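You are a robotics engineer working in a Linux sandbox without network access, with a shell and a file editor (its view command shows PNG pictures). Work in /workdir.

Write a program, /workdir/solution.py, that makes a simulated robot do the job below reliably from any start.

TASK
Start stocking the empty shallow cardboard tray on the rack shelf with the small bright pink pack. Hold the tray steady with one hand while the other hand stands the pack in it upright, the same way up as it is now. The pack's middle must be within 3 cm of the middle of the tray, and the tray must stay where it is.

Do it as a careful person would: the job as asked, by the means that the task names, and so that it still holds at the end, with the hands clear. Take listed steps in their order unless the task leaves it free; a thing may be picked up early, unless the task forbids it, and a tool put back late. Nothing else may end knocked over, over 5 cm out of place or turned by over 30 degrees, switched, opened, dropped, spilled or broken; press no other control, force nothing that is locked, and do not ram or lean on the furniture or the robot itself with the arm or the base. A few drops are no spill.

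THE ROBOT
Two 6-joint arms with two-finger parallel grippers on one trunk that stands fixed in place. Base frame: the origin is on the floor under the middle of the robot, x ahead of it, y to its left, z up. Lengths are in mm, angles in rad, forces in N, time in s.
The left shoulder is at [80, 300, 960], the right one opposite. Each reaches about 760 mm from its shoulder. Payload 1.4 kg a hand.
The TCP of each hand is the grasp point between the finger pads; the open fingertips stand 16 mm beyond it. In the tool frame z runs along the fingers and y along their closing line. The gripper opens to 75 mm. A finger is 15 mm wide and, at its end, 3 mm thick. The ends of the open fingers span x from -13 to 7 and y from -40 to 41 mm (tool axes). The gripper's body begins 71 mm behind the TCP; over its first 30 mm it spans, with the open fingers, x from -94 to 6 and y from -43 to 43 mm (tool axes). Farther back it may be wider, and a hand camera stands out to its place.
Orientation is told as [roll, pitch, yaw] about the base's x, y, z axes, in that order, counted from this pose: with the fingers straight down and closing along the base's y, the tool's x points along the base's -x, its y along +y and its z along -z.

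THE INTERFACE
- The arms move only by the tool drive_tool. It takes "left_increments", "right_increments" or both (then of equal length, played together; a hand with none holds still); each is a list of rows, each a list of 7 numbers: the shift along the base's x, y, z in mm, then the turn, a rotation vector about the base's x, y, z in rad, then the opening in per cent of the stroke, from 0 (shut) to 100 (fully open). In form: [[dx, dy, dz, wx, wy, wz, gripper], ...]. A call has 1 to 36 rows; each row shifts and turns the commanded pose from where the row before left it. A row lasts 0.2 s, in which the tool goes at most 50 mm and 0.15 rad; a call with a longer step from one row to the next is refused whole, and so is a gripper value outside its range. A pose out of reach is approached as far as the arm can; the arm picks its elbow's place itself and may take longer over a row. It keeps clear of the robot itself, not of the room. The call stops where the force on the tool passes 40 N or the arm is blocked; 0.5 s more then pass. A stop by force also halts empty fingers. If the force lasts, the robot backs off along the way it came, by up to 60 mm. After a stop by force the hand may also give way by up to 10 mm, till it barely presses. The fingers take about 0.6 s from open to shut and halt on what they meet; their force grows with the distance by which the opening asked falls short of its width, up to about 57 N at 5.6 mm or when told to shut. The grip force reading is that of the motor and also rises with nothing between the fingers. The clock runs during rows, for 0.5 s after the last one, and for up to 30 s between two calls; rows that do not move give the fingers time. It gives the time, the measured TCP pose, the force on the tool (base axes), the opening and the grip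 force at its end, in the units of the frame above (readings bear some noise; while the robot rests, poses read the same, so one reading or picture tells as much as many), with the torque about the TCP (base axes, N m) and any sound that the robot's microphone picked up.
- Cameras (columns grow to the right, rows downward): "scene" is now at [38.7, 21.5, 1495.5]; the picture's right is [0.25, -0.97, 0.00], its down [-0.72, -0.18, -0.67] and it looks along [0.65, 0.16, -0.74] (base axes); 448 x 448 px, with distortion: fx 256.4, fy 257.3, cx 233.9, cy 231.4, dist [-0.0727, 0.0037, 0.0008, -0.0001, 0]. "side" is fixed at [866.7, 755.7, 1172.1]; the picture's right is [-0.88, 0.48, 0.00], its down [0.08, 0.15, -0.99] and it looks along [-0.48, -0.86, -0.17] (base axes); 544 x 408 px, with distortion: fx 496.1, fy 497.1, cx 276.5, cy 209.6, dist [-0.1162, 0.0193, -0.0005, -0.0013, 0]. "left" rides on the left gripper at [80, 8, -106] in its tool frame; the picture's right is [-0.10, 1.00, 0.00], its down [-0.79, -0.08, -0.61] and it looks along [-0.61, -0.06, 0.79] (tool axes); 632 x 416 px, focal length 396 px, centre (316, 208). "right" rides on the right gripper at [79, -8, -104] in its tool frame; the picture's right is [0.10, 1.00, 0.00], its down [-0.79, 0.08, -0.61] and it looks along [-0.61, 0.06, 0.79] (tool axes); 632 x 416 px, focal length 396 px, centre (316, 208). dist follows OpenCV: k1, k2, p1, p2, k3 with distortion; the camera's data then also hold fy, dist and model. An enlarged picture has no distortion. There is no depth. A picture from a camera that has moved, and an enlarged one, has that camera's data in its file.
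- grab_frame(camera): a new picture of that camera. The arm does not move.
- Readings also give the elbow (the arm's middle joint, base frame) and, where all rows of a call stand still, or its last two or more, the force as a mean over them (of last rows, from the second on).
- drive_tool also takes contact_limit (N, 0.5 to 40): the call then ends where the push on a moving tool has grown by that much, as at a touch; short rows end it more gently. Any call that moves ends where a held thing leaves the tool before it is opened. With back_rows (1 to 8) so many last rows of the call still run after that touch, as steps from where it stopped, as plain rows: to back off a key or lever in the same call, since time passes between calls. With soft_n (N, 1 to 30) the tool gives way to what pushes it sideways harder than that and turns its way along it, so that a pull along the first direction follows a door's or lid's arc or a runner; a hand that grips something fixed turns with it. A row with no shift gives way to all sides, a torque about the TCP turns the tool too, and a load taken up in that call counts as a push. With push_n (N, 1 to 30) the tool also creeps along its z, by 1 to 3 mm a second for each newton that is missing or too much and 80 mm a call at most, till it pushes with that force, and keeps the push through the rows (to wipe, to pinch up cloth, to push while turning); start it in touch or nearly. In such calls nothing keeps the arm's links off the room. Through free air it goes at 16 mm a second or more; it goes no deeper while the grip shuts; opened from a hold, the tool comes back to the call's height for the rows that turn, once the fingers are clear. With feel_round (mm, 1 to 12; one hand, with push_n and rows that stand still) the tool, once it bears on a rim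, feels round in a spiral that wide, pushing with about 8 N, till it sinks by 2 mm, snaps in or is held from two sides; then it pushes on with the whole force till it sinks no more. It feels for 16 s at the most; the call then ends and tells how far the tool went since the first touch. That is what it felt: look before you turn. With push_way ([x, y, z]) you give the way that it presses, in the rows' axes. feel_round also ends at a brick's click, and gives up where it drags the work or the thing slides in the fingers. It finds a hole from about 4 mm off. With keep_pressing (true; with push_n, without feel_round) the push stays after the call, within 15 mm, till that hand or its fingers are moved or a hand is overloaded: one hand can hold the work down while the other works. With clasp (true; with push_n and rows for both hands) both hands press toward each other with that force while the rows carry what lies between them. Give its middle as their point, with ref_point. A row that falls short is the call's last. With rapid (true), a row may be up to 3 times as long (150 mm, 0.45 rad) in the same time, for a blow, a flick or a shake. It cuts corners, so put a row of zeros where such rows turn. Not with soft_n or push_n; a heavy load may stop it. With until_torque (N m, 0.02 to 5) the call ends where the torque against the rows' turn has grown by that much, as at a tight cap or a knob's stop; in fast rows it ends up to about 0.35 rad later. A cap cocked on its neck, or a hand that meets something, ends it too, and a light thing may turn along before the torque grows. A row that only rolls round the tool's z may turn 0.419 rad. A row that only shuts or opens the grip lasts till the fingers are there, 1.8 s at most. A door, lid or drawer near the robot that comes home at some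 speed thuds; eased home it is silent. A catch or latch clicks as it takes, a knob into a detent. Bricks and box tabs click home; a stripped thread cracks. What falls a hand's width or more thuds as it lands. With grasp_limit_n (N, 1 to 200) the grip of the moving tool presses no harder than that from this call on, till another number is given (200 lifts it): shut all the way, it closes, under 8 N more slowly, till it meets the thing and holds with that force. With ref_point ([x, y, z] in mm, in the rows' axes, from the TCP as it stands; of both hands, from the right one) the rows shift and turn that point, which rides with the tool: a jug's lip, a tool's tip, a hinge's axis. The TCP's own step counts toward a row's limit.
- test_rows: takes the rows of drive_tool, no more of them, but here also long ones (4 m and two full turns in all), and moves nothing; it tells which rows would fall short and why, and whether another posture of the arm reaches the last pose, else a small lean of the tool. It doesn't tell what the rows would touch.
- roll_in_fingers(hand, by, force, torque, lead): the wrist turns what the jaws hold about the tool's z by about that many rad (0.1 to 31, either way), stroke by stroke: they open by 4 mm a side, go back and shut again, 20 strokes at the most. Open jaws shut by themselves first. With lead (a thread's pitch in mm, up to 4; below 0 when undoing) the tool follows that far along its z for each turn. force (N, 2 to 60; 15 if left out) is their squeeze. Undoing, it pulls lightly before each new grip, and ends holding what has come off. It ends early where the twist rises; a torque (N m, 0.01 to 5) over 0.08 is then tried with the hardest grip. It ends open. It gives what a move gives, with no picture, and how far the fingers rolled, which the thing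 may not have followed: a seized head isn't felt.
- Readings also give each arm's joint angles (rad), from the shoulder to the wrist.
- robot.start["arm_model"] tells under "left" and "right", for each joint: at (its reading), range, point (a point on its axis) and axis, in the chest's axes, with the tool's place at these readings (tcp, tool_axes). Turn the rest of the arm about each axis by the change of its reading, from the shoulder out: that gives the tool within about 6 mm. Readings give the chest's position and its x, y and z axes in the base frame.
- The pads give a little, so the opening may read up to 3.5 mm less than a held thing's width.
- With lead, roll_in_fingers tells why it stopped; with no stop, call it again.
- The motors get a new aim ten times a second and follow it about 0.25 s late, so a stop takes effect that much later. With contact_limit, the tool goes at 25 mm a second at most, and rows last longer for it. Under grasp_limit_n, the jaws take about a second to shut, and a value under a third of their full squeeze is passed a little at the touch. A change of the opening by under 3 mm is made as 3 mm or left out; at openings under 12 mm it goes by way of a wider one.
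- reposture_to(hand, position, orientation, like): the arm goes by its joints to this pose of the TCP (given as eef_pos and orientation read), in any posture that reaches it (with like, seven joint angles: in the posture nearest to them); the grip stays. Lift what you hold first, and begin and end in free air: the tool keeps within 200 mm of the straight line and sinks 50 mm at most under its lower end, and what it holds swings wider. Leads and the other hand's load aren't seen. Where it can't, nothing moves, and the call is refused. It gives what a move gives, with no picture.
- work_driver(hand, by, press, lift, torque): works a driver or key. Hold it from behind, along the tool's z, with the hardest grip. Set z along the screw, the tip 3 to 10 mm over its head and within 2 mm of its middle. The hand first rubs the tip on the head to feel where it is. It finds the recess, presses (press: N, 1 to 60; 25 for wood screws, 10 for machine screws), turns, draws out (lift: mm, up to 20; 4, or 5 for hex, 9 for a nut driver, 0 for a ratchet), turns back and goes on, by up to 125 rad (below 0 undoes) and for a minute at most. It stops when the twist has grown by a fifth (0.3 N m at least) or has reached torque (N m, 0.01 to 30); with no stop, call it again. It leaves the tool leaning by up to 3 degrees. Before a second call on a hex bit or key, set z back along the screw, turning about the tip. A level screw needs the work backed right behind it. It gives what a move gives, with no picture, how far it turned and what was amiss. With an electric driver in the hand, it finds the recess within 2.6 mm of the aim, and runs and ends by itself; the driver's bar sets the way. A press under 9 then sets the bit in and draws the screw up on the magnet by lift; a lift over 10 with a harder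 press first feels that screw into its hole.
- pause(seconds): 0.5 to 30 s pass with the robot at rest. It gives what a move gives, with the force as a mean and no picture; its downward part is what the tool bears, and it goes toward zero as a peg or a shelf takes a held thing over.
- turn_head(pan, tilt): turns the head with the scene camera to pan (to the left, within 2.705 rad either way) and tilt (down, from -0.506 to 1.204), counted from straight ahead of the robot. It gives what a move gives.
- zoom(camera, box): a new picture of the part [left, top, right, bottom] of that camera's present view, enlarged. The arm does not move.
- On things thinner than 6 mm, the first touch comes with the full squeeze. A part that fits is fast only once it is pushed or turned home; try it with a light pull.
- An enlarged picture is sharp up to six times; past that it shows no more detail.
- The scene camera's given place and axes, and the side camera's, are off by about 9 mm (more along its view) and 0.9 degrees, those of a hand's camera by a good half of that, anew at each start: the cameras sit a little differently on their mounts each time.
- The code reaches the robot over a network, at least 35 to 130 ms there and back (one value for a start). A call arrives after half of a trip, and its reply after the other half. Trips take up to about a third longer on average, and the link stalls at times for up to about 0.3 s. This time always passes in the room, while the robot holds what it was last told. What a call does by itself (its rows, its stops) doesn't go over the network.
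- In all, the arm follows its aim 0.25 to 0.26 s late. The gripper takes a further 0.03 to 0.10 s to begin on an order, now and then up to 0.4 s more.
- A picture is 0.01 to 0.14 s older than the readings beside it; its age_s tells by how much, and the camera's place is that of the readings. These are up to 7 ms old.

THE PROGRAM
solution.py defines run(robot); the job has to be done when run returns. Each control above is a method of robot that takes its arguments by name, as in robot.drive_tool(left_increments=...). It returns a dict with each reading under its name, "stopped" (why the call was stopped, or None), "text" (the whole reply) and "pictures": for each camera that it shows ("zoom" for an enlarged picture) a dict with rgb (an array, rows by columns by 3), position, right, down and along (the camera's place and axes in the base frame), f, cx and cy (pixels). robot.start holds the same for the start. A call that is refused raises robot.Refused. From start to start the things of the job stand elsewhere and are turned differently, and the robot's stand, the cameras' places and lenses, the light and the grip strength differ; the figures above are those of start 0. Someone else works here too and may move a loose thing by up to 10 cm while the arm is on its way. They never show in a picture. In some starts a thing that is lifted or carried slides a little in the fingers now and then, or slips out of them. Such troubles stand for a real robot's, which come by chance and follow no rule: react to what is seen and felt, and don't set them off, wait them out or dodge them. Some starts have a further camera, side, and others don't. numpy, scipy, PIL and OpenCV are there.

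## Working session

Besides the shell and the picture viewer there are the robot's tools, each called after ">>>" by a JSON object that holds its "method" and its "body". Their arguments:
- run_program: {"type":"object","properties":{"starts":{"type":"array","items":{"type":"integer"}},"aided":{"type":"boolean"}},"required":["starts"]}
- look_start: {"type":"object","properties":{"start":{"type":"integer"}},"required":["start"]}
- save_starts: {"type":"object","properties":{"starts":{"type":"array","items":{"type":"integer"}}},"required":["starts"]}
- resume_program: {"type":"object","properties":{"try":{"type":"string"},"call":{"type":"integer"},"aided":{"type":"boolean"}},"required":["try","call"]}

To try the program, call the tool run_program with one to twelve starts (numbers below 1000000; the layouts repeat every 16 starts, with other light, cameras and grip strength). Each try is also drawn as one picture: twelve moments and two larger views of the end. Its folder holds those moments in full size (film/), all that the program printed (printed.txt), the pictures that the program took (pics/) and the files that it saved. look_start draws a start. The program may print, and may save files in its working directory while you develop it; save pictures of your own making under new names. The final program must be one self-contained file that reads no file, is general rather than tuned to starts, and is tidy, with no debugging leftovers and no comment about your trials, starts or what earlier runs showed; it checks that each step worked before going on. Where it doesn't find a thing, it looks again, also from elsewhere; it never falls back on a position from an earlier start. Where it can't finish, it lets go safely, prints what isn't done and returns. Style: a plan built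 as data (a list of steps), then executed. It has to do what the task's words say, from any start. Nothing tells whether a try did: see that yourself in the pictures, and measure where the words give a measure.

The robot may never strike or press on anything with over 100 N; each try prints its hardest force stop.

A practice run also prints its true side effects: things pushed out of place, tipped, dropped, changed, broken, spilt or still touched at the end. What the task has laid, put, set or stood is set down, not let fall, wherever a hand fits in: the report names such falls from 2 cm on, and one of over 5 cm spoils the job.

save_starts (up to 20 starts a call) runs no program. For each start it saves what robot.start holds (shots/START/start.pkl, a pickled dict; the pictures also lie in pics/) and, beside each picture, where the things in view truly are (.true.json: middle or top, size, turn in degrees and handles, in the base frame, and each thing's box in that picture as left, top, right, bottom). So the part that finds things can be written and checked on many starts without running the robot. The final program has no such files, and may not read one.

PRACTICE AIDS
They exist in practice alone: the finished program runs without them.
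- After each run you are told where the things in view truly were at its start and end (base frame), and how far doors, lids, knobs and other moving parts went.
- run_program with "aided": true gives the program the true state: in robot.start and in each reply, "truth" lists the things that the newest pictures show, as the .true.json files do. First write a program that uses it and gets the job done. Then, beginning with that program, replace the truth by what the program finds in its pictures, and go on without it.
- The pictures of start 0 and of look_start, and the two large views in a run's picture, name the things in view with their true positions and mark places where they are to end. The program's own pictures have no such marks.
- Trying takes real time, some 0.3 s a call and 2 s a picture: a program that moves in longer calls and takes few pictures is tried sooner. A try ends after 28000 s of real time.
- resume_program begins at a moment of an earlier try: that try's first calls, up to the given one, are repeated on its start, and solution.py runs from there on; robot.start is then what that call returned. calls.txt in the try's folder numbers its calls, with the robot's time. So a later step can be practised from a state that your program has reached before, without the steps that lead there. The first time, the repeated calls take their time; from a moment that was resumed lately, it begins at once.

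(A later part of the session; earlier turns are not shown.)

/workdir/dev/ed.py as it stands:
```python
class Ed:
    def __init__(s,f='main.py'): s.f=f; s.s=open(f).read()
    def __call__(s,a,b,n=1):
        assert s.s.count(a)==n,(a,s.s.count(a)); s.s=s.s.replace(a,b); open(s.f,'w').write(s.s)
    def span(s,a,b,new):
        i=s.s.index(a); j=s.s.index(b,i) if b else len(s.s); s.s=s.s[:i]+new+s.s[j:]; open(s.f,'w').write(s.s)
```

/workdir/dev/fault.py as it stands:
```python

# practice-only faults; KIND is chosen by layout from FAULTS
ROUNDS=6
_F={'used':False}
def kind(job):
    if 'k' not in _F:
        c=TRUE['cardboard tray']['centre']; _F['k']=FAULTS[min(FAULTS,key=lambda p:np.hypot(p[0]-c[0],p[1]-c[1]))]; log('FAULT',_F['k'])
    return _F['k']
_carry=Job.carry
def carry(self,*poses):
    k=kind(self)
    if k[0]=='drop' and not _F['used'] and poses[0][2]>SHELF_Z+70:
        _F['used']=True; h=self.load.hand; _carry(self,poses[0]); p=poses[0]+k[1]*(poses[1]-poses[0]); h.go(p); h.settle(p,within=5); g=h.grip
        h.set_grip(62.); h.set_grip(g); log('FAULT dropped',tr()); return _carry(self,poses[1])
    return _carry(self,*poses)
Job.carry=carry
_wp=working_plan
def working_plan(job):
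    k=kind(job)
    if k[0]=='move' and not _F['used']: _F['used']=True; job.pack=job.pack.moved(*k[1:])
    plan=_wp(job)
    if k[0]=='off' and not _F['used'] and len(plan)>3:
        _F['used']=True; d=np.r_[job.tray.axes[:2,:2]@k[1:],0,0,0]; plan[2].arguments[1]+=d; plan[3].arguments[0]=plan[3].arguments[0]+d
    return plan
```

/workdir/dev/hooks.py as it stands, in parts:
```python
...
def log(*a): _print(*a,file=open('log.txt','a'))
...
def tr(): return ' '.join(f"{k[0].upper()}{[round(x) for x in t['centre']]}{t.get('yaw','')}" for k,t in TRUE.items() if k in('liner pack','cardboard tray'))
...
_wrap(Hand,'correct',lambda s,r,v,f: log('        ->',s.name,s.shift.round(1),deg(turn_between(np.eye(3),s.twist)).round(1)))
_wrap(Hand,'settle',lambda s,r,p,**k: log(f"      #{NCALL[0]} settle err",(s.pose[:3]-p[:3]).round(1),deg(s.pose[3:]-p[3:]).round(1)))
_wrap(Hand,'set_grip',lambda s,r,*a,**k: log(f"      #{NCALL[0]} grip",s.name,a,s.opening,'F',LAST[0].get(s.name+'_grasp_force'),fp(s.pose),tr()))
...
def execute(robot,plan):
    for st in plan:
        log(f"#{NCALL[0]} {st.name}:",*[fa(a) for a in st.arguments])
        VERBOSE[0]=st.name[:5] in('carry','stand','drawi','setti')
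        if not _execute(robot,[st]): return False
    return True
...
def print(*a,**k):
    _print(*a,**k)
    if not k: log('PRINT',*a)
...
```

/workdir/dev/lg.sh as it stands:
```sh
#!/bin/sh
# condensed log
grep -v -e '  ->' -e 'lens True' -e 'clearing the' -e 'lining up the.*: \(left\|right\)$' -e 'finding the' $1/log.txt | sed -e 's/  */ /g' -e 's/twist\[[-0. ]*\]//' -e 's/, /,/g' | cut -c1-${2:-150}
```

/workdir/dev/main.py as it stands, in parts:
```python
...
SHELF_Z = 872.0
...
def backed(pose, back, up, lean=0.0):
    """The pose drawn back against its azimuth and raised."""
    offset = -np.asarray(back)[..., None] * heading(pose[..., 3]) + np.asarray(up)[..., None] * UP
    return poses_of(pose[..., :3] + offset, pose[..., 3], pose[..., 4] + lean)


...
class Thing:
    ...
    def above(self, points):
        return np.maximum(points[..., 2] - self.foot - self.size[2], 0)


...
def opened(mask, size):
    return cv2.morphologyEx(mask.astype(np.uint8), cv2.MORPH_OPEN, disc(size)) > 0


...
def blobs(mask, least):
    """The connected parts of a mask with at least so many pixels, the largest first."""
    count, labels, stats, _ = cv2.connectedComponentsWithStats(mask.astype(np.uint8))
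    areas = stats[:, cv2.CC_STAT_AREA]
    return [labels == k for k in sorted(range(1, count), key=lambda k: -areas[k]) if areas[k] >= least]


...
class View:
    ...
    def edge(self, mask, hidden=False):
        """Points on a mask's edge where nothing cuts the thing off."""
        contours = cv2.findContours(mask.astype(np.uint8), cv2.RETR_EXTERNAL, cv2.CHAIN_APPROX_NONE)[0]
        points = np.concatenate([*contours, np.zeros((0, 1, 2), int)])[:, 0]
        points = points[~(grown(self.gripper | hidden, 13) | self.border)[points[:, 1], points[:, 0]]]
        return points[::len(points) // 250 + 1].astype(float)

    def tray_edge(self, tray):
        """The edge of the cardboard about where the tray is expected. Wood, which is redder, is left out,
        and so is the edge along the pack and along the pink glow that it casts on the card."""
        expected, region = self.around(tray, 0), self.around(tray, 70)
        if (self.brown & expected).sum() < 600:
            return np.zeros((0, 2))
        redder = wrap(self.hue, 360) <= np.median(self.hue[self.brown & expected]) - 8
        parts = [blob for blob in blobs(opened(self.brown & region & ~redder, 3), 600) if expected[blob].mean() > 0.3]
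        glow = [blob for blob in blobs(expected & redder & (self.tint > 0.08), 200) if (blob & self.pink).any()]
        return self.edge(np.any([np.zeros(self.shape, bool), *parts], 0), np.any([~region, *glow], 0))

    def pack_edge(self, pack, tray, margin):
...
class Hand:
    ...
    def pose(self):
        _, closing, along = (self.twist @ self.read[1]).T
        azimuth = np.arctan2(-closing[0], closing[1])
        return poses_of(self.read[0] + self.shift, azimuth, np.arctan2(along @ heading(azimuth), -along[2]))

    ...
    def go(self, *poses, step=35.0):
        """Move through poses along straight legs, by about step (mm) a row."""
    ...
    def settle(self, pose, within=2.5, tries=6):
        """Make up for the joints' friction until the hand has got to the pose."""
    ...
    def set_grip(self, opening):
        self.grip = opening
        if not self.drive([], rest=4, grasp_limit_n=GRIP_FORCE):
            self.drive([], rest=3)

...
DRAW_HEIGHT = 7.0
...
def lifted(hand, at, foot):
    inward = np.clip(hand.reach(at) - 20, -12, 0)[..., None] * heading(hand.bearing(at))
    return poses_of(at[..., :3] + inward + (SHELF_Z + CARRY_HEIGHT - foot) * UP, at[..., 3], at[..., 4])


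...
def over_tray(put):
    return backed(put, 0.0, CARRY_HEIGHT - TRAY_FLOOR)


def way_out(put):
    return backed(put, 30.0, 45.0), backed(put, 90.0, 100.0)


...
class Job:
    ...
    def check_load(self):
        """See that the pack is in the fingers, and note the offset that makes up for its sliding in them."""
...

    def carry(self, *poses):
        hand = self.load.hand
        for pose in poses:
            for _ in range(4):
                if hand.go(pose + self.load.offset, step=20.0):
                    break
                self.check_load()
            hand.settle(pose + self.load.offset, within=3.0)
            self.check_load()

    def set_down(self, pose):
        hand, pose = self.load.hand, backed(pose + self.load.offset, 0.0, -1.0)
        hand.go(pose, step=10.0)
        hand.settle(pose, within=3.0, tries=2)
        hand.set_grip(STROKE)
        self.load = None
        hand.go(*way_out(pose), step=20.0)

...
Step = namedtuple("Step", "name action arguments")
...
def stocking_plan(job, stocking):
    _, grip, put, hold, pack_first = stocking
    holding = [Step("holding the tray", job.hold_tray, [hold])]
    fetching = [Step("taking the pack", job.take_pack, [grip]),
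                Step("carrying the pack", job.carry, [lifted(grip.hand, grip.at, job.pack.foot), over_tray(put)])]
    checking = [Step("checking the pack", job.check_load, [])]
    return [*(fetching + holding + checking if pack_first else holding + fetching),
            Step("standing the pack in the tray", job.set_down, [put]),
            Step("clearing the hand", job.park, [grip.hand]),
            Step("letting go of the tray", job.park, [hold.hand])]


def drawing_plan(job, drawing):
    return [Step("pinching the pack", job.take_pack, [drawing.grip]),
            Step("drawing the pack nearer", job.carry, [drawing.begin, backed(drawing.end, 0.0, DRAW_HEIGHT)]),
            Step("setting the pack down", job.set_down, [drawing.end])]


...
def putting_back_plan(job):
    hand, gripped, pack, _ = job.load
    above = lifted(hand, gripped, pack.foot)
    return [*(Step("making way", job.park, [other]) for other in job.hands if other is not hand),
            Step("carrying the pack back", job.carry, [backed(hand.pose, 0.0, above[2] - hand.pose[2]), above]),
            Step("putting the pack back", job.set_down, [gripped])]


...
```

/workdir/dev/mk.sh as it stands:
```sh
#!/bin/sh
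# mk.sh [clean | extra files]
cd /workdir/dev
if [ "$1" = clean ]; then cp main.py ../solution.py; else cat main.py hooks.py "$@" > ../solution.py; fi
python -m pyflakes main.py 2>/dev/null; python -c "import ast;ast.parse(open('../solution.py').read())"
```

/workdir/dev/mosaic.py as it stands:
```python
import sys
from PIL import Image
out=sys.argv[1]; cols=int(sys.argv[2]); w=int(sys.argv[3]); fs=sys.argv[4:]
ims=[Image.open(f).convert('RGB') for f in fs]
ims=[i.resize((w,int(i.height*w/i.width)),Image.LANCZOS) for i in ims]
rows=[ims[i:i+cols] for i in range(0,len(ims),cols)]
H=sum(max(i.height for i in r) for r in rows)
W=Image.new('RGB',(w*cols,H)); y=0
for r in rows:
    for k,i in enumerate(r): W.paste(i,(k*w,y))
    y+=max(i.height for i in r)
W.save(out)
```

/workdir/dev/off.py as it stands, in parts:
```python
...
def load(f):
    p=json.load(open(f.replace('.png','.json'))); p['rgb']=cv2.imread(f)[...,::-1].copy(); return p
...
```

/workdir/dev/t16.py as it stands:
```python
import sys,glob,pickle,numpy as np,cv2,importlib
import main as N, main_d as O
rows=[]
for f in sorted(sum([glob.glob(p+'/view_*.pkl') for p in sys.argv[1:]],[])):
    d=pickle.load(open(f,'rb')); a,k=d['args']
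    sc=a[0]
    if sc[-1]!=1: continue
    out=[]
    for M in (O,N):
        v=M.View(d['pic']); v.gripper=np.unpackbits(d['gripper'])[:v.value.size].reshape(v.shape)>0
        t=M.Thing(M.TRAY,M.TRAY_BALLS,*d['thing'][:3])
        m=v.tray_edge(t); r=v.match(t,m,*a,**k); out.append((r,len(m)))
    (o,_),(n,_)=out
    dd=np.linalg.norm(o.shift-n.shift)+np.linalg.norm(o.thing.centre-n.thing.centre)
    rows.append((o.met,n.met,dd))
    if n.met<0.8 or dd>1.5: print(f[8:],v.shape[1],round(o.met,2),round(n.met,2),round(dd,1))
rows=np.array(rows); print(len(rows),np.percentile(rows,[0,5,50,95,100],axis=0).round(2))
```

>>> {"method": "run_program", "body": {"starts": [0,2,3,7,11,13,14,8], "aided": true}}

```text
start 0: the program ran to its end; ended at 92 s after 66 calls; force stops 0; side effects: none; picture: runs/029_start0/film.png
truly, at the start (base frame, mm): cardboard tray middle [536.0, 116.0, 887.0], turned -18.0 degrees; liner pack middle [715.0, -93.0, 902.0], turned 1.0 degrees; delivery tray top [536.0, 116.0, 876.0], turned -18.0 degrees; black flask flip lid middle [494.0, -404.0, 532.0], turned to 0.5 degrees (shut 0.0, open 125.0); black flask lock ring middle [463.0, -379.0, 511.0], turned to 0.0 degrees (shut 0.0, open 120.0); black flask button middle [464.0, -380.0, 504.0], slid to -0.0 (shut 0.0, open 3.0); black flask head middle [493.0, -403.0, 504.0], turned -128.0 degrees
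truly, at the end (base frame, mm): cardboard tray middle [535.0, 113.0, 887.0], turned -19.0 degrees; liner pack middle [531.0, 108.0, 907.0]; delivery tray top [535.0, 113.0, 876.0], turned -19.0 degrees
truly, parts that move: black flask flip lid turns from 0 (shut) to 125 (open) degrees: 0.5 at the start, 0.5 to 0.5 on the way, 0.5 at the end; black flask lock ring turns from 0 (shut) to 120 (open) degrees: 0 at the start, 0 to 0 on the way, 0 at the end; black flask button slides from 0 (shut) to 3 (open) mm: -0 at the start, -0 to -0 on the way, -0 at the end
Done: the pack stands upright in the middle of the tray.

start 2: the program ran to its end; ended at 148 s after 105 calls; force stops 0; side effects: none; picture: runs/029_start2/film.png
truly, at the start (base frame, mm): cardboard tray middle [432.0, 230.0, 887.0], turned -100.0 degrees; liner pack middle [596.0, 172.0, 902.0], turned -175.0 degrees; delivery tray top [432.0, 230.0, 876.0], turned -100.0 degrees
truly, at the end (base frame, mm): cardboard tray middle [434.0, 228.0, 887.0], turned -101.0 degrees; liner pack middle [426.0, 235.0, 907.0]; delivery tray top [434.0, 228.0, 876.0], turned -101.0 degrees
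truly, parts that move: soap pump slides from 0 (shut) to 13 (open) mm: -0 at the start, -0 to -0 on the way, -0 at the end
Trouble in holding the tray: the tray is not where it was.
Done: the pack stands upright in the middle of the tray.

start 3: the program ran to its end; ended at 92 s after 61 calls; force stops 0; side effects: none; picture: runs/029_start3/film.png
truly, at the start (base frame, mm): cardboard tray middle [443.0, 13.0, 887.0], turned 73.0 degrees; liner pack middle [630.0, -51.0, 902.0], turned 144.0 degrees; delivery tray top [443.0, 13.0, 876.0], turned 73.0 degrees; black flask flip lid middle [444.0, -404.0, 532.0], turned to 0.5 degrees (shut 0.0, open 125.0); black flask lock ring middle [413.0, -379.0, 511.0], turned to 0.0 degrees (shut 0.0, open 120.0); black flask button middle [414.0, -380.0, 504.0], slid to -0.0 (shut 0.0, open 3.0); black flask head middle [443.0, -403.0, 504.0], turned -128.0 degrees; green flask flip lid middle [442.0, -508.0, 527.0], turned to 0.6 degrees (shut 0.0, open 125.0); green flask lock ring middle [412.0, -491.0, 507.0], turned to 0.0 degrees (shut 0.0, open 120.0); green flask button middle [413.0, -491.0, 500.0], slid to -0.0 (shut 0.0, open 3.0)
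truly, at the end (base frame, mm): cardboard tray middle [443.0, 13.0, 887.0], turned 73.0 degrees; liner pack middle [442.0, 20.0, 907.0]; delivery tray top [443.0, 13.0, 876.0], turned 73.0 degrees
truly, parts that move: black flask flip lid turns from 0 (shut) to 125 (open) degrees: 0.5 at the start, 0.5 to 0.5 on the way, 0.5 at the end; black flask lock ring turns from 0 (shut) to 120 (open) degrees: 0 at the start, 0 to 0 on the way, 0 at the end; black flask button slides from 0 (shut) to 3 (open) mm: -0 at the start, -0 to -0 on the way, -0 at the end; green flask flip lid turns from 0 (shut) to 125 (open) degrees: 0.6 at the start, 0.6 to 0.6 on the way, 0.6 at the end; green flask lock ring turns from 0 (shut) to 120 (open) degrees: 0 at the start, 0 to 0 on the way, 0 at the end; green flask button slides from 0 (shut) to 3 (open) mm: -0 at the start, -0 to -0 on the way, -0 at the end; soap pump slides from 0 (shut) to 13 (open) mm: -0 at the start, -0 to -0 on the way, -0 at the end
Done: the pack stands upright in the middle of the tray.

start 7: the program ran to its end; ended at 88 s after 64 calls; force stops 0; side effects: none; picture: runs/029_start7/film.png
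truly, at the start (base frame, mm): cardboard tray middle [454.0, 7.0, 887.0], turned -87.0 degrees; liner pack middle [593.0, 15.0, 902.0], turned -178.0 degrees; delivery tray top [454.0, 7.0, 876.0], turned -87.0 degrees; black flask flip lid middle [444.0, -404.0, 532.0], turned to 0.5 degrees (shut 0.0, open 125.0); black flask lock ring middle [413.0, -379.0, 511.0], turned to 0.0 degrees (shut 0.0, open 120.0); black flask button middle [414.0, -380.0, 504.0], slid to -0.0 (shut 0.0, open 3.0); black flask head middle [443.0, -403.0, 504.0], turned -128.0 degrees; green flask flip lid middle [442.0, -508.0, 527.0], turned to 0.6 degrees (shut 0.0, open 125.0); green flask lock ring middle [412.0, -491.0, 507.0], turned to 0.0 degrees (shut 0.0, open 120.0); green flask button middle [413.0, -491.0, 500.0], slid to -0.0 (shut 0.0, open 3.0)
truly, at the end (base frame, mm): cardboard tray middle [454.0, 6.0, 887.0], turned -87.0 degrees; liner pack middle [455.0, 13.0, 907.0]; delivery tray top [454.0, 6.0, 876.0], turned -87.0 degrees
truly, parts that move: black flask flip lid turns from 0 (shut) to 125 (open) degrees: 0.5 at the start, 0.5 to 0.5 on the way, 0.5 at the end; black flask lock ring turns from 0 (shut) to 120 (open) degrees: 0 at the start, 0 to 0 on the way, 0 at the end; black flask button slides from 0 (shut) to 3 (open) mm: -0 at the start, -0 to -0 on the way, -0 at the end; green flask flip lid turns from 0 (shut) to 125 (open) degrees: 0.6 at the start, 0.6 to 0.6 on the way, 0.6 at the end; green flask lock ring turns from 0 (shut) to 120 (open) degrees: 0 at the start, 0 to 0 on the way, 0 at the end; green flask button slides from 0 (shut) to 3 (open) mm: -0 at the start, -0 to -0 on the way, -0 at the end; soap pump slides from 0 (shut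) to 13 (open) mm: -0 at the start, -0 to -0 on the way, -0 at the end
Done: the pack stands upright in the middle of the tray.

start 11: the program ran to its end; ended at 162 s after 111 calls; force stops 0; side effects: none; picture: runs/029_start11/film.png
truly, at the start (base frame, mm): cardboard tray middle [530.0, 66.0, 887.0], turned -6.0 degrees; liner pack middle [489.0, -144.0, 902.0], turned 123.0 degrees; delivery tray top [530.0, 66.0, 876.0], turned -6.0 degrees; black flask flip lid middle [444.0, -404.0, 532.0], turned to 0.5 degrees (shut 0.0, open 125.0); black flask lock ring middle [413.0, -379.0, 511.0], turned to 0.0 degrees (shut 0.0, open 120.0); black flask button middle [414.0, -380.0, 504.0], slid to -0.0 (shut 0.0, open 3.0); black flask head middle [443.0, -403.0, 504.0], turned -128.0 degrees; green flask flip lid middle [442.0, -508.0, 527.0], turned to 0.6 degrees (shut 0.0, open 125.0); green flask lock ring middle [412.0, -491.0, 507.0], turned to 0.0 degrees (shut 0.0, open 120.0); green flask button middle [413.0, -491.0, 500.0], slid to -0.0 (shut 0.0, open 3.0)
truly, at the end (base frame, mm): cardboard tray middle [531.0, 68.0, 887.0], turned -6.0 degrees; liner pack middle [531.0, 71.0, 907.0]; delivery tray top [531.0, 68.0, 876.0], turned -6.0 degrees
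truly, parts that move: black flask flip lid turns from 0 (shut) to 125 (open) degrees: 0.5 at the start, 0.5 to 0.5 on the way, 0.5 at the end; black flask lock ring turns from 0 (shut) to 120 (open) degrees: 0 at the start, 0 to 0 on the way, 0 at the end; black flask button slides from 0 (shut) to 3 (open) mm: -0 at the start, -0 to -0 on the way, -0 at the end; green flask flip lid turns from 0 (shut) to 125 (open) degrees: 0.6 at the start, 0.6 to 0.6 on the way, 0.6 at the end; green flask lock ring turns from 0 (shut) to 120 (open) degrees: 0 at the start, 0 to 0 on the way, 0 at the end; green flask button slides from 0 (shut) to 3 (open) mm: -0 at the start, -0 to -0 on the way, -0 at the end; soap pump slides from 0 (shut) to 13 (open) mm: -0 at the start, -0 to -0 on the way, -0 at the end
Trouble in holding the tray: the tray is not where it was.
Done: the pack stands upright in the middle of the tray.

start 13: the program ran to its end; ended at 84 s after 63 calls; force stops 0; side effects: none; picture: runs/029_start13/film.png
truly, at the start (base frame, mm): cardboard tray middle [525.0, 88.0, 887.0], turned 89.0 degrees; liner pack middle [664.0, -133.0, 902.0], turned -179.0 degrees; delivery tray top [525.0, 88.0, 876.0], turned 89.0 degrees; black flask flip lid middle [444.0, -404.0, 532.0], turned to 0.5 degrees (shut 0.0, open 125.0); black flask lock ring middle [413.0, -379.0, 511.0], turned to 0.0 degrees (shut 0.0, open 120.0); black flask button middle [414.0, -380.0, 504.0], slid to -0.0 (shut 0.0, open 3.0); black flask head middle [443.0, -403.0, 504.0], turned -128.0 degrees; green flask flip lid middle [442.0, -508.0, 527.0], turned to 0.6 degrees (shut 0.0, open 125.0); green flask lock ring middle [412.0, -491.0, 507.0], turned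 to 0.0 degrees (shut 0.0, open 120.0); green flask button middle [413.0, -491.0, 500.0], slid to -0.0 (shut 0.0, open 3.0)
truly, at the end (base frame, mm): cardboard tray middle [521.0, 94.0, 887.0], turned 89.0 degrees; liner pack middle [521.0, 86.0, 907.0]; delivery tray top [521.0, 94.0, 876.0], turned 89.0 degrees
truly, parts that move: black flask flip lid turns from 0 (shut) to 125 (open) degrees: 0.5 at the start, 0.5 to 0.5 on the way, 0.5 at the end; black flask lock ring turns from 0 (shut) to 120 (open) degrees: 0 at the start, 0 to 0 on the way, 0 at the end; black flask button slides from 0 (shut) to 3 (open) mm: -0 at the start, -0 to -0 on the way, -0 at the end; green flask flip lid turns from 0 (shut) to 125 (open) degrees: 0.6 at the start, 0.6 to 0.6 on the way, 0.6 at the end; green flask lock ring turns from 0 (shut) to 120 (open) degrees: 0 at the start, 0 to 0 on the way, 0 at the end; green flask button slides from 0 (shut) to 3 (open) mm: -0 at the start, -0 to -0 on the way, -0 at the end; bench scale tare button slides from 0 (shut) to 2 (open) mm: -0 at the start, -0 to -0 on the way, -0 at the end
Done: the pack stands upright in the middle of the tray.

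start 14: the program ran to its end; ended at 75 s after 51 calls; force stops 0; side effects: none; picture: runs/029_start14/film.png
truly, at the start (base frame, mm): cardboard tray middle [425.0, -175.0, 887.0], turned 92.0 degrees; liner pack middle [595.0, -125.0, 902.0], turned -29.0 degrees; delivery tray top [425.0, -175.0, 876.0], turned 92.0 degrees; black flask flip lid middle [394.0, -404.0, 532.0], turned to 0.5 degrees (shut 0.0, open 125.0); black flask lock ring middle [363.0, -379.0, 511.0], turned to 0.0 degrees (shut 0.0, open 120.0); black flask button middle [364.0, -380.0, 504.0], slid to -0.0 (shut 0.0, open 3.0); green flask flip lid middle [392.0, -508.0, 527.0], turned to 0.6 degrees (shut 0.0, open 125.0); black flask head middle [393.0, -403.0, 504.0], turned -128.0 degrees; green flask lock ring middle [362.0, -491.0, 507.0], turned to 0.0 degrees (shut 0.0, open 120.0); green flask button middle [363.0, -491.0, 500.0], slid to -0.0 (shut 0.0, open 3.0); green flask head middle [392.0, -508.0, 500.0], turned -120.0 degrees
truly, at the end (base frame, mm): cardboard tray middle [424.0, -175.0, 887.0], turned 92.0 degrees; liner pack middle [421.0, -185.0, 907.0]; delivery tray top [424.0, -175.0, 876.0], turned 92.0 degrees
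truly, parts that move: black flask flip lid turns from 0 (shut) to 125 (open) degrees: 0.5 at the start, 0.5 to 0.5 on the way, 0.5 at the end; black flask lock ring turns from 0 (shut) to 120 (open) degrees: 0 at the start, 0 to 0 on the way, 0 at the end; black flask button slides from 0 (shut) to 3 (open) mm: -0 at the start, -0 to -0 on the way, -0 at the end; green flask flip lid turns from 0 (shut) to 125 (open) degrees: 0.6 at the start, 0.6 to 0.6 on the way, 0.6 at the end; green flask lock ring turns from 0 (shut) to 120 (open) degrees: 0 at the start, 0 to 0 on the way, 0 at the end; green flask button slides from 0 (shut) to 3 (open) mm: -0 at the start, -0 to -0 on the way, -0 at the end; bench scale tare button slides from 0 (shut) to 2 (open) mm: -0 at the start, -0 to -0 on the way, -0 at the end; soap pump slides from 0 (shut) to 13 (open) mm: -0 at the start, -0 to -0 on the way, -0 at the end
Done: the pack stands upright in the middle of the tray.

start 8: the program ran to its end; ended at 92 s after 62 calls; force stops 0; side effects: none; picture: runs/029_start8/film.png
truly, at the start (base frame, mm): cardboard tray middle [473.0, 201.0, 887.0], turned -96.0 degrees; liner pack middle [670.0, 105.0, 902.0], turned 22.0 degrees; delivery tray top [473.0, 201.0, 876.0], turned -96.0 degrees; black flask flip lid middle [444.0, -354.0, 532.0], turned to 0.5 degrees (shut 0.0, open 125.0); black flask lock ring middle [413.0, -329.0, 511.0], turned to 0.0 degrees (shut 0.0, open 120.0); black flask button middle [414.0, -330.0, 504.0], slid to -0.0 (shut 0.0, open 3.0); black flask head middle [443.0, -353.0, 504.0], turned -128.0 degrees; green flask flip lid middle [442.0, -458.0, 527.0], turned to 0.6 degrees (shut 0.0, open 125.0);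 green flask lock ring middle [412.0, -441.0, 507.0], turned to 0.0 degrees (shut 0.0, open 120.0); green flask button middle [413.0, -441.0, 500.0], slid to -0.0 (shut 0.0, open 3.0); green flask head middle [442.0, -458.0, 500.0], turned -120.0 degrees
truly, at the end (base frame, mm): cardboard tray middle [474.0, 201.0, 887.0], turned -96.0 degrees; liner pack middle [467.0, 208.0, 907.0]; delivery tray top [474.0, 201.0, 876.0], turned -96.0 degrees
truly, parts that move: black flask flip lid turns from 0 (shut) to 125 (open) degrees: 0.5 at the start, 0.5 to 0.5 on the way, 0.5 at the end; black flask lock ring turns from 0 (shut) to 120 (open) degrees: 0 at the start, 0 to 0 on the way, 0 at the end; black flask button slides from 0 (shut) to 3 (open) mm: -0 at the start, -0 to -0 on the way, -0 at the end; green flask flip lid turns from 0 (shut) to 125 (open) degrees: 0.6 at the start, 0.6 to 0.6 on the way, 0.6 at the end; green flask lock ring turns from 0 (shut) to 120 (open) degrees: 0 at the start, 0 to 0 on the way, 0 at the end; green flask button slides from 0 (shut) to 3 (open) mm: -0 at the start, -0 to -0 on the way, -0 at the end; soap pump slides from 0 (shut) to 13 (open) mm: -0 at the start, -0 to -0 on the way, -0 at the end
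Done: the pack stands upright in the middle of the tray.
```

```bash
cd /workdir; for s in 2 11 13; do echo == $s; dev/lg.sh runs/029_start$s 125 | sed -n '/holding the tray:/,/checking\|Trouble/p' | grep -v -e '^ c' -e settle | head -9; done; for s in 0 3 7 14 8; do dev/lg.sh runs/029_start$s 125 | sed -n '/holding the tray:/,$p' | grep -o 'tray met[0-9.]*' | tr '\n' ' '; echo; done
```

```text
== 2
#31 holding the tray: right at(332,134,h28 az81 p48) o2
 #32 grip right (44.0,) 45.1 F 0.1 (240,-449,h135 az-39 p18) C[432,230,887]-100.0 L[426,230,946]
 #34 match tray met0.82 shift[ 2.8 -3. 0.5] twist[-0.2 0.1 -0.1] y81 C[432,230,887]-100.0 L[426,230,946]
 #38 match tray met0.50 shift[ 3. 1. -2.7] twist[0.5 1.9 1.1] y81 C[432,230,887]-100.0 L[426,230,946]
PRINT Trouble in holding the tray: the tray is not where it was.
#79 holding the tray: right at(332,134,h28 az81 p48) o2
 #80 grip right (44.0,) 45.4 F 0.0 (245,-446,h137 az-38 p17) C[432,230,887]-100.0 L[427,231,947]
 #82 match tray met0.99 shift[ 2.3 -2.2 0.6] twist[-0.3 0. -0.1] y81 C[432,230,887]-100.0 L[427,231,947]
 #86 match tray met0.77 shift[ 0.6 -0.8 -6.8] twist[0.8 0.9 1.2] y81 C[432,230,887]-100.0 L[427,231,947]
== 11
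#30 holding the tray: right at(376,52,h28 az85 p48) o2
 #31 grip right (44.0,) 45.0 F 0.0 (243,-450,h135 az-39 p18) C[530,66,887]-6.0 L[529,71,951]
 #33 match tray met0.71 shift[ 0.6 -19.6 -1.6] twist[ 3.5 -1.4 -0.6] y-5 C[530,66,887]-6.0 L[529,71,951]
 #36 match tray met0.37 shift[-0.3 -1.3 1. ] twist[ 2.3 1.6 -2.6] y-5 C[530,66,887]-6.0 L[529,71,951]
PRINT Trouble in holding the tray: the tray is not where it was.
#83 holding the tray: right at(402,21,h28 az-5 p48) o2
 #84 grip right (44.0,) 45.1 F 0.0 (243,-448,h136 az-38 p18) C[530,66,887]-6.0 L[531,72,949]
 #86 match tray met0.61 shift[-2.5 4.3 0.5] twist[-0.6 0.1 0.1] y-5 C[530,66,887]-6.0 L[531,72,949]
 #91 match tray met0.65 shift[-4.3 4.7 -1.4] twist[-0.9 0.7 -0.3] y-5 C[530,66,887]-6.0 L[531,72,949]
== 13
#37 holding the tray: left at(571,228,h29 az-1 p23) o2
 #38 grip left (44.0,) 45.0 F 0.0 (246,450,h138 az38 p19) C[521,93,887]89.0 L[523,87,946]
 #40 match tray met0.99 shift[ -0.2 -11.2 -0.1] twist[-0.8 0.1 0.8] y89 C[521,93,887]89.0 L[523,87,946]
 #45 match tray met1.00 shift[-0. -0.9 -0.2] twist[ 0. 0.1 -0.2] y89 C[521,93,887]89.0 L[523,87,946]
 #49 match tray met0.99 shift[ 0.5 -0.1 0.5] twist[ 0.1 -0.2 0.1] y89 C[521,93,887]89.0 L[522,87,945]
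 #50 grip left (1.5,) 2.9 F 8.7 (571,229,h28 az-0 p23) C[521,93,887]89.0 L[522,87,945]
 #51 match tray met1.00 shift[-0. 0.3 -0.1] twist[-0.1 0. -0.4] y89 C[521,93,887]89.0 L[522,87,945]
#51 checking the pack:
tray met1.00 tray met1.00 tray met0.98 tray met0.67 
tray met0.99 tray met0.99 tray met1.00 tray met1.00 
tray met0.99 tray met1.00 tray met0.99 tray met1.00 
tray met1.00 tray met1.00 tray met0.97 tray met1.00 
tray met0.83 tray met0.77 tray met0.81 tray met0.78 
```

```bash
cd /workdir; python dev/mosaic.py /tmp/m.png 3 520 runs/029_start2/fit_0{34,38,86}.jpg runs/029_start11/fit_0{33,36,91}.jpg; dev/lg.sh runs/029_start13 125 | sed -n '/taking the pack:/,/holding/p'
```

```text
#12 taking the pack: right at(676,-144,h40 az1 p48) o42
 #14 match pack met0.98 shift[ 2.5 4.4 -7. ]  y1 C[525,88,887]89.0 L[664,-133,902]-179.0
 #16 settle err [1.7 1.3 0.6] [0.1 0.2]
 #17 match pack met0.98 shift[-0.2 2.5 -1.3]  y1 C[525,88,887]89.0 L[664,-133,902]-179.0
 #18 settle err [ 2.2 0.9 -0.9] [-0.3 0.2]
 #20 settle err [ 0.6 -1.3 -0.5] [-0.1 0.2]
 #21 match pack met0.98 shift[ 2.7 -1.9 -0.6]  y1 C[525,88,887]89.0 L[664,-133,902]-179.0
 #26 settle err [-0.4 0. -0.4] [-0. -0.1]
 !! 27 stopped in row 2 (right hand): the held thing left the tool; the commanded pose is now the measured one
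 #28 grip right (42.0,) 41.2 F 4.9 (676,-144,h40 az1 p48) C[525,88,887]89.0 L[662,-132,903]
 #29 match pack met0.99 shift[ 0.5 -0.3 -0.2]  y0 C[525,88,887]89.0 L[662,-132,903]
#29 carrying the pack: (676,-144,h84 az1 p48) (534,78,h84 az39 p48)
 c30 [665.4,-129.9,968.0] 41.2 4.1 C[525,88,887]89.0 L[662,-131,952]
 c31 [666.1,-130.3,963.4] 41.2 3.9 C[525,88,887]89.0 L[663,-131,948]
 #31 settle err [-0.4 0. 0.5] [-0. -0.1]
 #32 match pack met1.00 shift[ 0.7 -0.5 -0.6]  y-0 C[525,88,887]89.0 L[663,-131,948]
 c33 [522.5,85.5,952.4] 41.2 4.0 C[521,93,887]89.0 L[521,79,935]
 c34 [525.3,92.1,966.9] 41.2 3.7 C[521,93,887]89.0 L[525,85,950]
 c35 [525.0,92.2,965.5] 41.2 4.0 C[521,93,887]89.0 L[525,85,949]
 c36 [523.2,94.4,963.3] 41.2 4.4 C[521,93,887]89.0 L[523,87,946]
 #36 settle err [-0.6 2.5 0.8] [0.2 0.3]
 #37 match pack met0.99 shift[ 0.1 -2.1 -1.1]  y41 C[521,93,887]89.0 L[523,87,946]
#37 holding the tray: left at(571,228,h29 az-1 p23) o2
```

View /tmp/m.png

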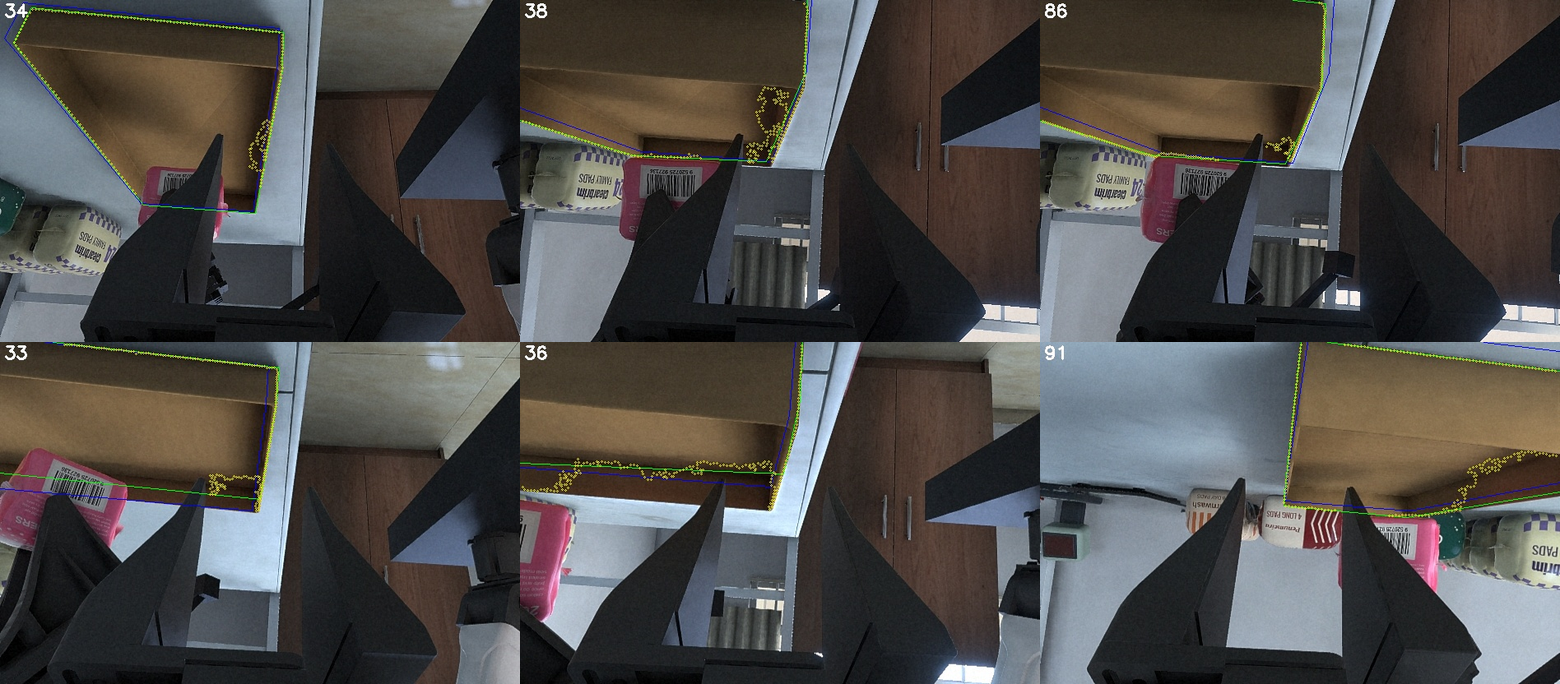

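```bash
cd /workdir/dev; python - <<'E'
from ed import Ed
e=Ed()
e('''        glow = [blob for blob in blobs(expected & redder & (self.tint > 0.08), 200) if (blob & self.pink).any()]
        return self.edge(np.any([np.zeros(self.shape, bool), *parts], 0), np.any([~region, *glow], 0))
''','''        glow = opened(expected & redder & (self.tint > 0.08), 3)
        return self.edge(np.any([np.zeros(self.shape, bool), *parts], 0), ~region | glow)
''')
import glob,re
for f in sorted(glob.glob('../runs/02[689]_start*/log.txt')):
    t=open(f).read()
    m=re.search(r'carrying the pack: (.*?)\n(.*?)\n#',t,re.S)
    if not m: continue
    body=m[2]; parts=re.split(r'match pack',body)
    if len(parts)<2: continue
    z=lambda s:[(float(a),int(b)) for a,b in re.findall(r'c\d+ \[[^,]*,[^,]*, ([\d.]+)\].*?L\[[^,]*,[^,]*, (\d+)',s)]
    c=re.findall(r'C\[(-?\d+), (-?\d+)',body)
    a,b=z(parts[0]),z(parts[1])
    if a and b: print(f[8:-8],m[1][:60],'lift',[q[1]-902 for q in a],'carry',[q[1]-902 for q in b],'tray',int(c[-1][0])-int(c[0][0]),int(c[-1][1])-int(c[0][1]))
E
python t16.py ../runs/029_start* ../runs/028_start2* ../runs/027_start* ../runs/026_start* | grep -v -e '028_start211/view_0[6-9]' | awk 'NF!=5 || $4<0.8 || ($5>1.5 && $3>0.8)'
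```

```text
026_start1001 (593,126,h84 az-53 p44) (449,25,h84 az-45 p44) lift [35, 47] carry [48, 45] tray 0 0
026_start10010 (659,-131,h84 az34 p50) (468,8,h84 az47 p50) lift [33, 42, 52, 47] carry [47] tray 0 0
026_start12012 (658,-121,h84 az31 p48) (492,32,h84 az48 p48) lift [35, 48, 44] carry [35, 39] tray 0 0
026_start2018 (568,208,h84 az-4 p32) (421,242,h84 az-19 p32) lift [39, 47] carry [56, 51, 51] tray 0 0
026_start3011 (630,-44,h84 az-29 p56) (447,25,h84 az-56 p56) lift [26, 41] carry [51, 43] tray 0 0
026_start4004 (654,-55,h84 az47 p56) (451,61,h84 az73 p56) lift [24, 49, 40] carry [48, 48, 47, 44] tray 0 0
026_start5013 (691,-137,h84 az4 p56) (484,18,h84 az47 p56) lift [24, 43] carry [56, 49, 48, 48, 46] tray 0 0
026_start6006 (660,-103,h84 az38 p46) (502,-66,h84 az48 p46) lift [46] carry [36, 46] tray 0 0
026_start7015 (591,4,h84 az2 p50) (452,-2,h84 az-38 p50) lift [27, 42] carry [54, 54, 52, 50] tray 0 0
026_start8008 (669,157,h84 az-20 p46) (488,197,h84 az-13 p46) lift [41, 48, 43] carry [51, 45] tray 0 0
026_start9017 (606,126,h84 az-47 p40) (458,23,h84 az-45 p40) lift [30, 40] carry [48, 43] tray 0 0
028_start211 (612,-46,h84 az-28 p56) (439,62,h84 az-50 p56) lift [46] carry [39, 48] tray 0 0
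028_start219 (490,-144,h84 az-44 p56) (555,86,h84 az62 p56) lift [34, 44] carry [40, 35] tray 2 4
028_start240 (692,-79,h84 az8 p56) (526,126,h84 az55 p56) lift [28, 45] carry [48, 19, 20, 18, 19, 19, 18, 17] tray -1 0
028_start333 (684,-145,h84 az2 p50) (543,76,h84 az38 p50) lift [50, 42] carry [37, 38, 39, 1, 1, 1, 1, 1, 1] tray 1 0
028_start414 (588,-68,h84 az-56 p56) (438,-163,h84 az-27 p56) lift [34, 52, 44] carry [41, 43, 48] tray 0 -1
028_start47 (637,1,h84 az-20 p50) (462,-1,h84 az-37 p50) lift [50, 39, 42, 42] carry [35, 43, 19, 20, 26, 19] tray 0 0
028_start6006 (646,-130,h84 az25 p46) (502,-65,h84 az52 p46) lift [45, 40] carry [32, 41] tray -4 1
028_start7015 (591,4,h84 az-5 p46) (452,-1,h84 az-50 p46) lift [36, 43] carry [38, 42, 5, 5, 5, 5] tray 0 0
029_start0 (705,-88,h84 az8 p56) (537,118,h84 az53 p56) lift [29, 41, 46] carry [52, 51, 46, 47, 42] tray 0 0
029_start11 (485,-120,h84 az-57 p48) (527,91,h84 az-48 p48) lift [37, 40, 43] carry [55, 53, 49] tray 0 0
029_start13 (676,-144,h84 az1 p48) (534,78,h84 az39 p48) lift [50, 46] carry [33, 48, 47, 44] tray -4 5
029_start14 (608,-110,h84 az-26 p52) (436,-166,h84 az20 p52) lift [30, 47] carry [59, 55, 50] tray 0 0
029_start2 (592,185,h84 az6 p36) (425,241,h84 az-9 p36) lift [42, 50, 48, 43] carry [39, 44] tray 0 0
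029_start3 (618,-53,h84 az-29 p56) (432,14,h84 az-38 p56) lift [32, 46] carry [56, 49, 50] tray 0 0
029_start7 (589,12,h84 az3 p48) (450,5,h84 az-37 p48) lift [32, 45] carry [51, 53, 50] tray 0 0
029_start8 (658,98,h84 az6 p50) (467,199,h84 az-14 p50) lift [30, 42, 49] carry [57, 50] tray 0 0
026_start11019/view_011.pkl 632 0.97 0.98 2.7
026_start3011/view_008.pkl 632 0.74 0.74 0.0
026_start8008/view_069.pkl 632 0.87 0.96 2.9
027_start211/view_008.pkl 632 0.73 0.72 0.3
027_start333/view_011.pkl 632 0.96 0.99 1.9
028_start211/view_008.pkl 632 0.73 0.72 0.3
028_start211/view_051.pkl 632 0.52 0.69 0.7
028_start211/view_053.pkl 632 0.25 0.74 30.1
028_start211/view_055.pkl 632 0.52 0.73 0.5
029_start11/view_036.pkl 632 0.37 0.67 5.7
029_start11/view_099.pkl 632 0.91 0.98 5.5
029_start13/view_011.pkl 632 0.93 0.98 2.4
029_start3/view_008.pkl 632 0.73 0.72 1.3
029_start8/view_048.pkl 632 0.81 0.98 1.9
411 [[ 0.25  0.67  0.  ]
 [ 0.56  0.92  0.  ]
 [ 0.99  0.99  0.  ]
 [ 1.    1.    2.25]
 [ 1.    1.   33.28]]
```

```bash
cd /workdir/dev; python - <<'E'
from ed import Ed
e=Ed()
e.span('    def carry(self, *poses):','    def set_down(','''    def carry(self, pose, within=3.0):
        hand = self.load.hand
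        for _ in range(4):
            if hand.go(pose + self.load.offset, step=20.0):
                break
            self.check_load()
        hand.settle(pose + self.load.offset, within)
        self.check_load()

    def lift(self, pose):
        """Carry upward, and rather not correct downward: after that the soft joints would sag on the level."""
        self.carry(pose, within=7.5)

''')
e('''                Step("carrying the pack", job.carry, [lifted(grip.hand, grip.at, job.pack.foot), over_tray(put)])]
''','''                Step("lifting the pack", job.lift, [lifted(grip.hand, grip.at, job.pack.foot)]),
                Step("carrying the pack", job.carry, [over_tray(put)])]
''')
e('''            Step("drawing the pack nearer", job.carry, [drawing.begin, backed(drawing.end, 0.0, DRAW_HEIGHT)]),
''','''            Step("easing the pack off the shelf", job.carry, [drawing.begin]),
            Step("drawing the pack nearer", job.carry, [backed(drawing.end, 0.0, DRAW_HEIGHT)]),
''')
e('''            Step("carrying the pack back", job.carry, [backed(hand.pose, 0.0, above[2] - hand.pose[2]), above]),
''','''            Step("lifting the pack", job.lift, [backed(hand.pose, 0.0, above[2] - hand.pose[2])]),
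            Step("carrying the pack back", job.carry, [above]),
''')
h=Ed('hooks.py')
h("in('carry','stand','drawi','setti')","in('carry','stand','drawi','setti','lifti','easin')")
h("lambda s,r,p,**k: log(f\"      #{NCALL[0]} settle","lambda s,r,p,*a,**k: log(f\"      #{NCALL[0]} settle")
f=Ed('fault.py')
f.span('def carry(self,*poses):','Job.carry=carry','''def carry(self,pose,within=3.0):
    k=kind(self)
    if k[0]=='drop' and not _F['used'] and pose[2]>SHELF_Z+70 and within==3.0:
        _F['used']=True; h=self.load.hand; p=h.pose+k[1]*(pose-h.pose); h.go(p); h.settle(p,within=5); g=h.grip
        h.set_grip(75.); h.go(backed(p,0.,1.)); log('FAULT dropped',tr())
        if k[2:]: h.go(*way_out(p))
        h.set_grip(g)
    return _carry(self,pose,within)
''')
f("len(plan)>3","len(plan)>4")
f("plan[2].arguments[1]+=d; plan[3].arguments[0]=plan[3].arguments[0]+d","plan[3].arguments[0]=plan[3].arguments[0]+d; plan[4].arguments[0]=plan[4].arguments[0]+d")
f.span('FAULTS=',None,"FAULTS={(525,88):('drop',0.55,1),(450,-3):('drop',0.45,1),(454,7):('drop',0.35,1),(536,116):('drop',0.6),(443,13):('off',45,0),(530,66):('off',-40,0),(425,-175):('drop',0.6,1),(487,-61):('move',15,-18,0.2)}\n")
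E
./mk.sh f1.py fault.py; cat f1.py
```

```text
FAULTS={(525,88):('drop',0.0),(450,-3):('drop',0.5),(454,7):('drop',0.75),(536,116):('drop',0.6),(443,13):('off',45,0),(530,66):('off',-20,-25),(425,-175):('move',-20,50,0.3),(487,-61):('move',15,-18,0.2)}Traceback (most recent call last):
  File "<stdin>", line 44, in <module>
  File "/workdir/dev/ed.py", line 6, in span
    i=s.s.index(a); j=s.s.index(b,i) if b else len(s.s); s.s=s.s[:i]+new+s.s[j:]; open(s.f,'w').write(s.s)
ValueError: substring not found
```

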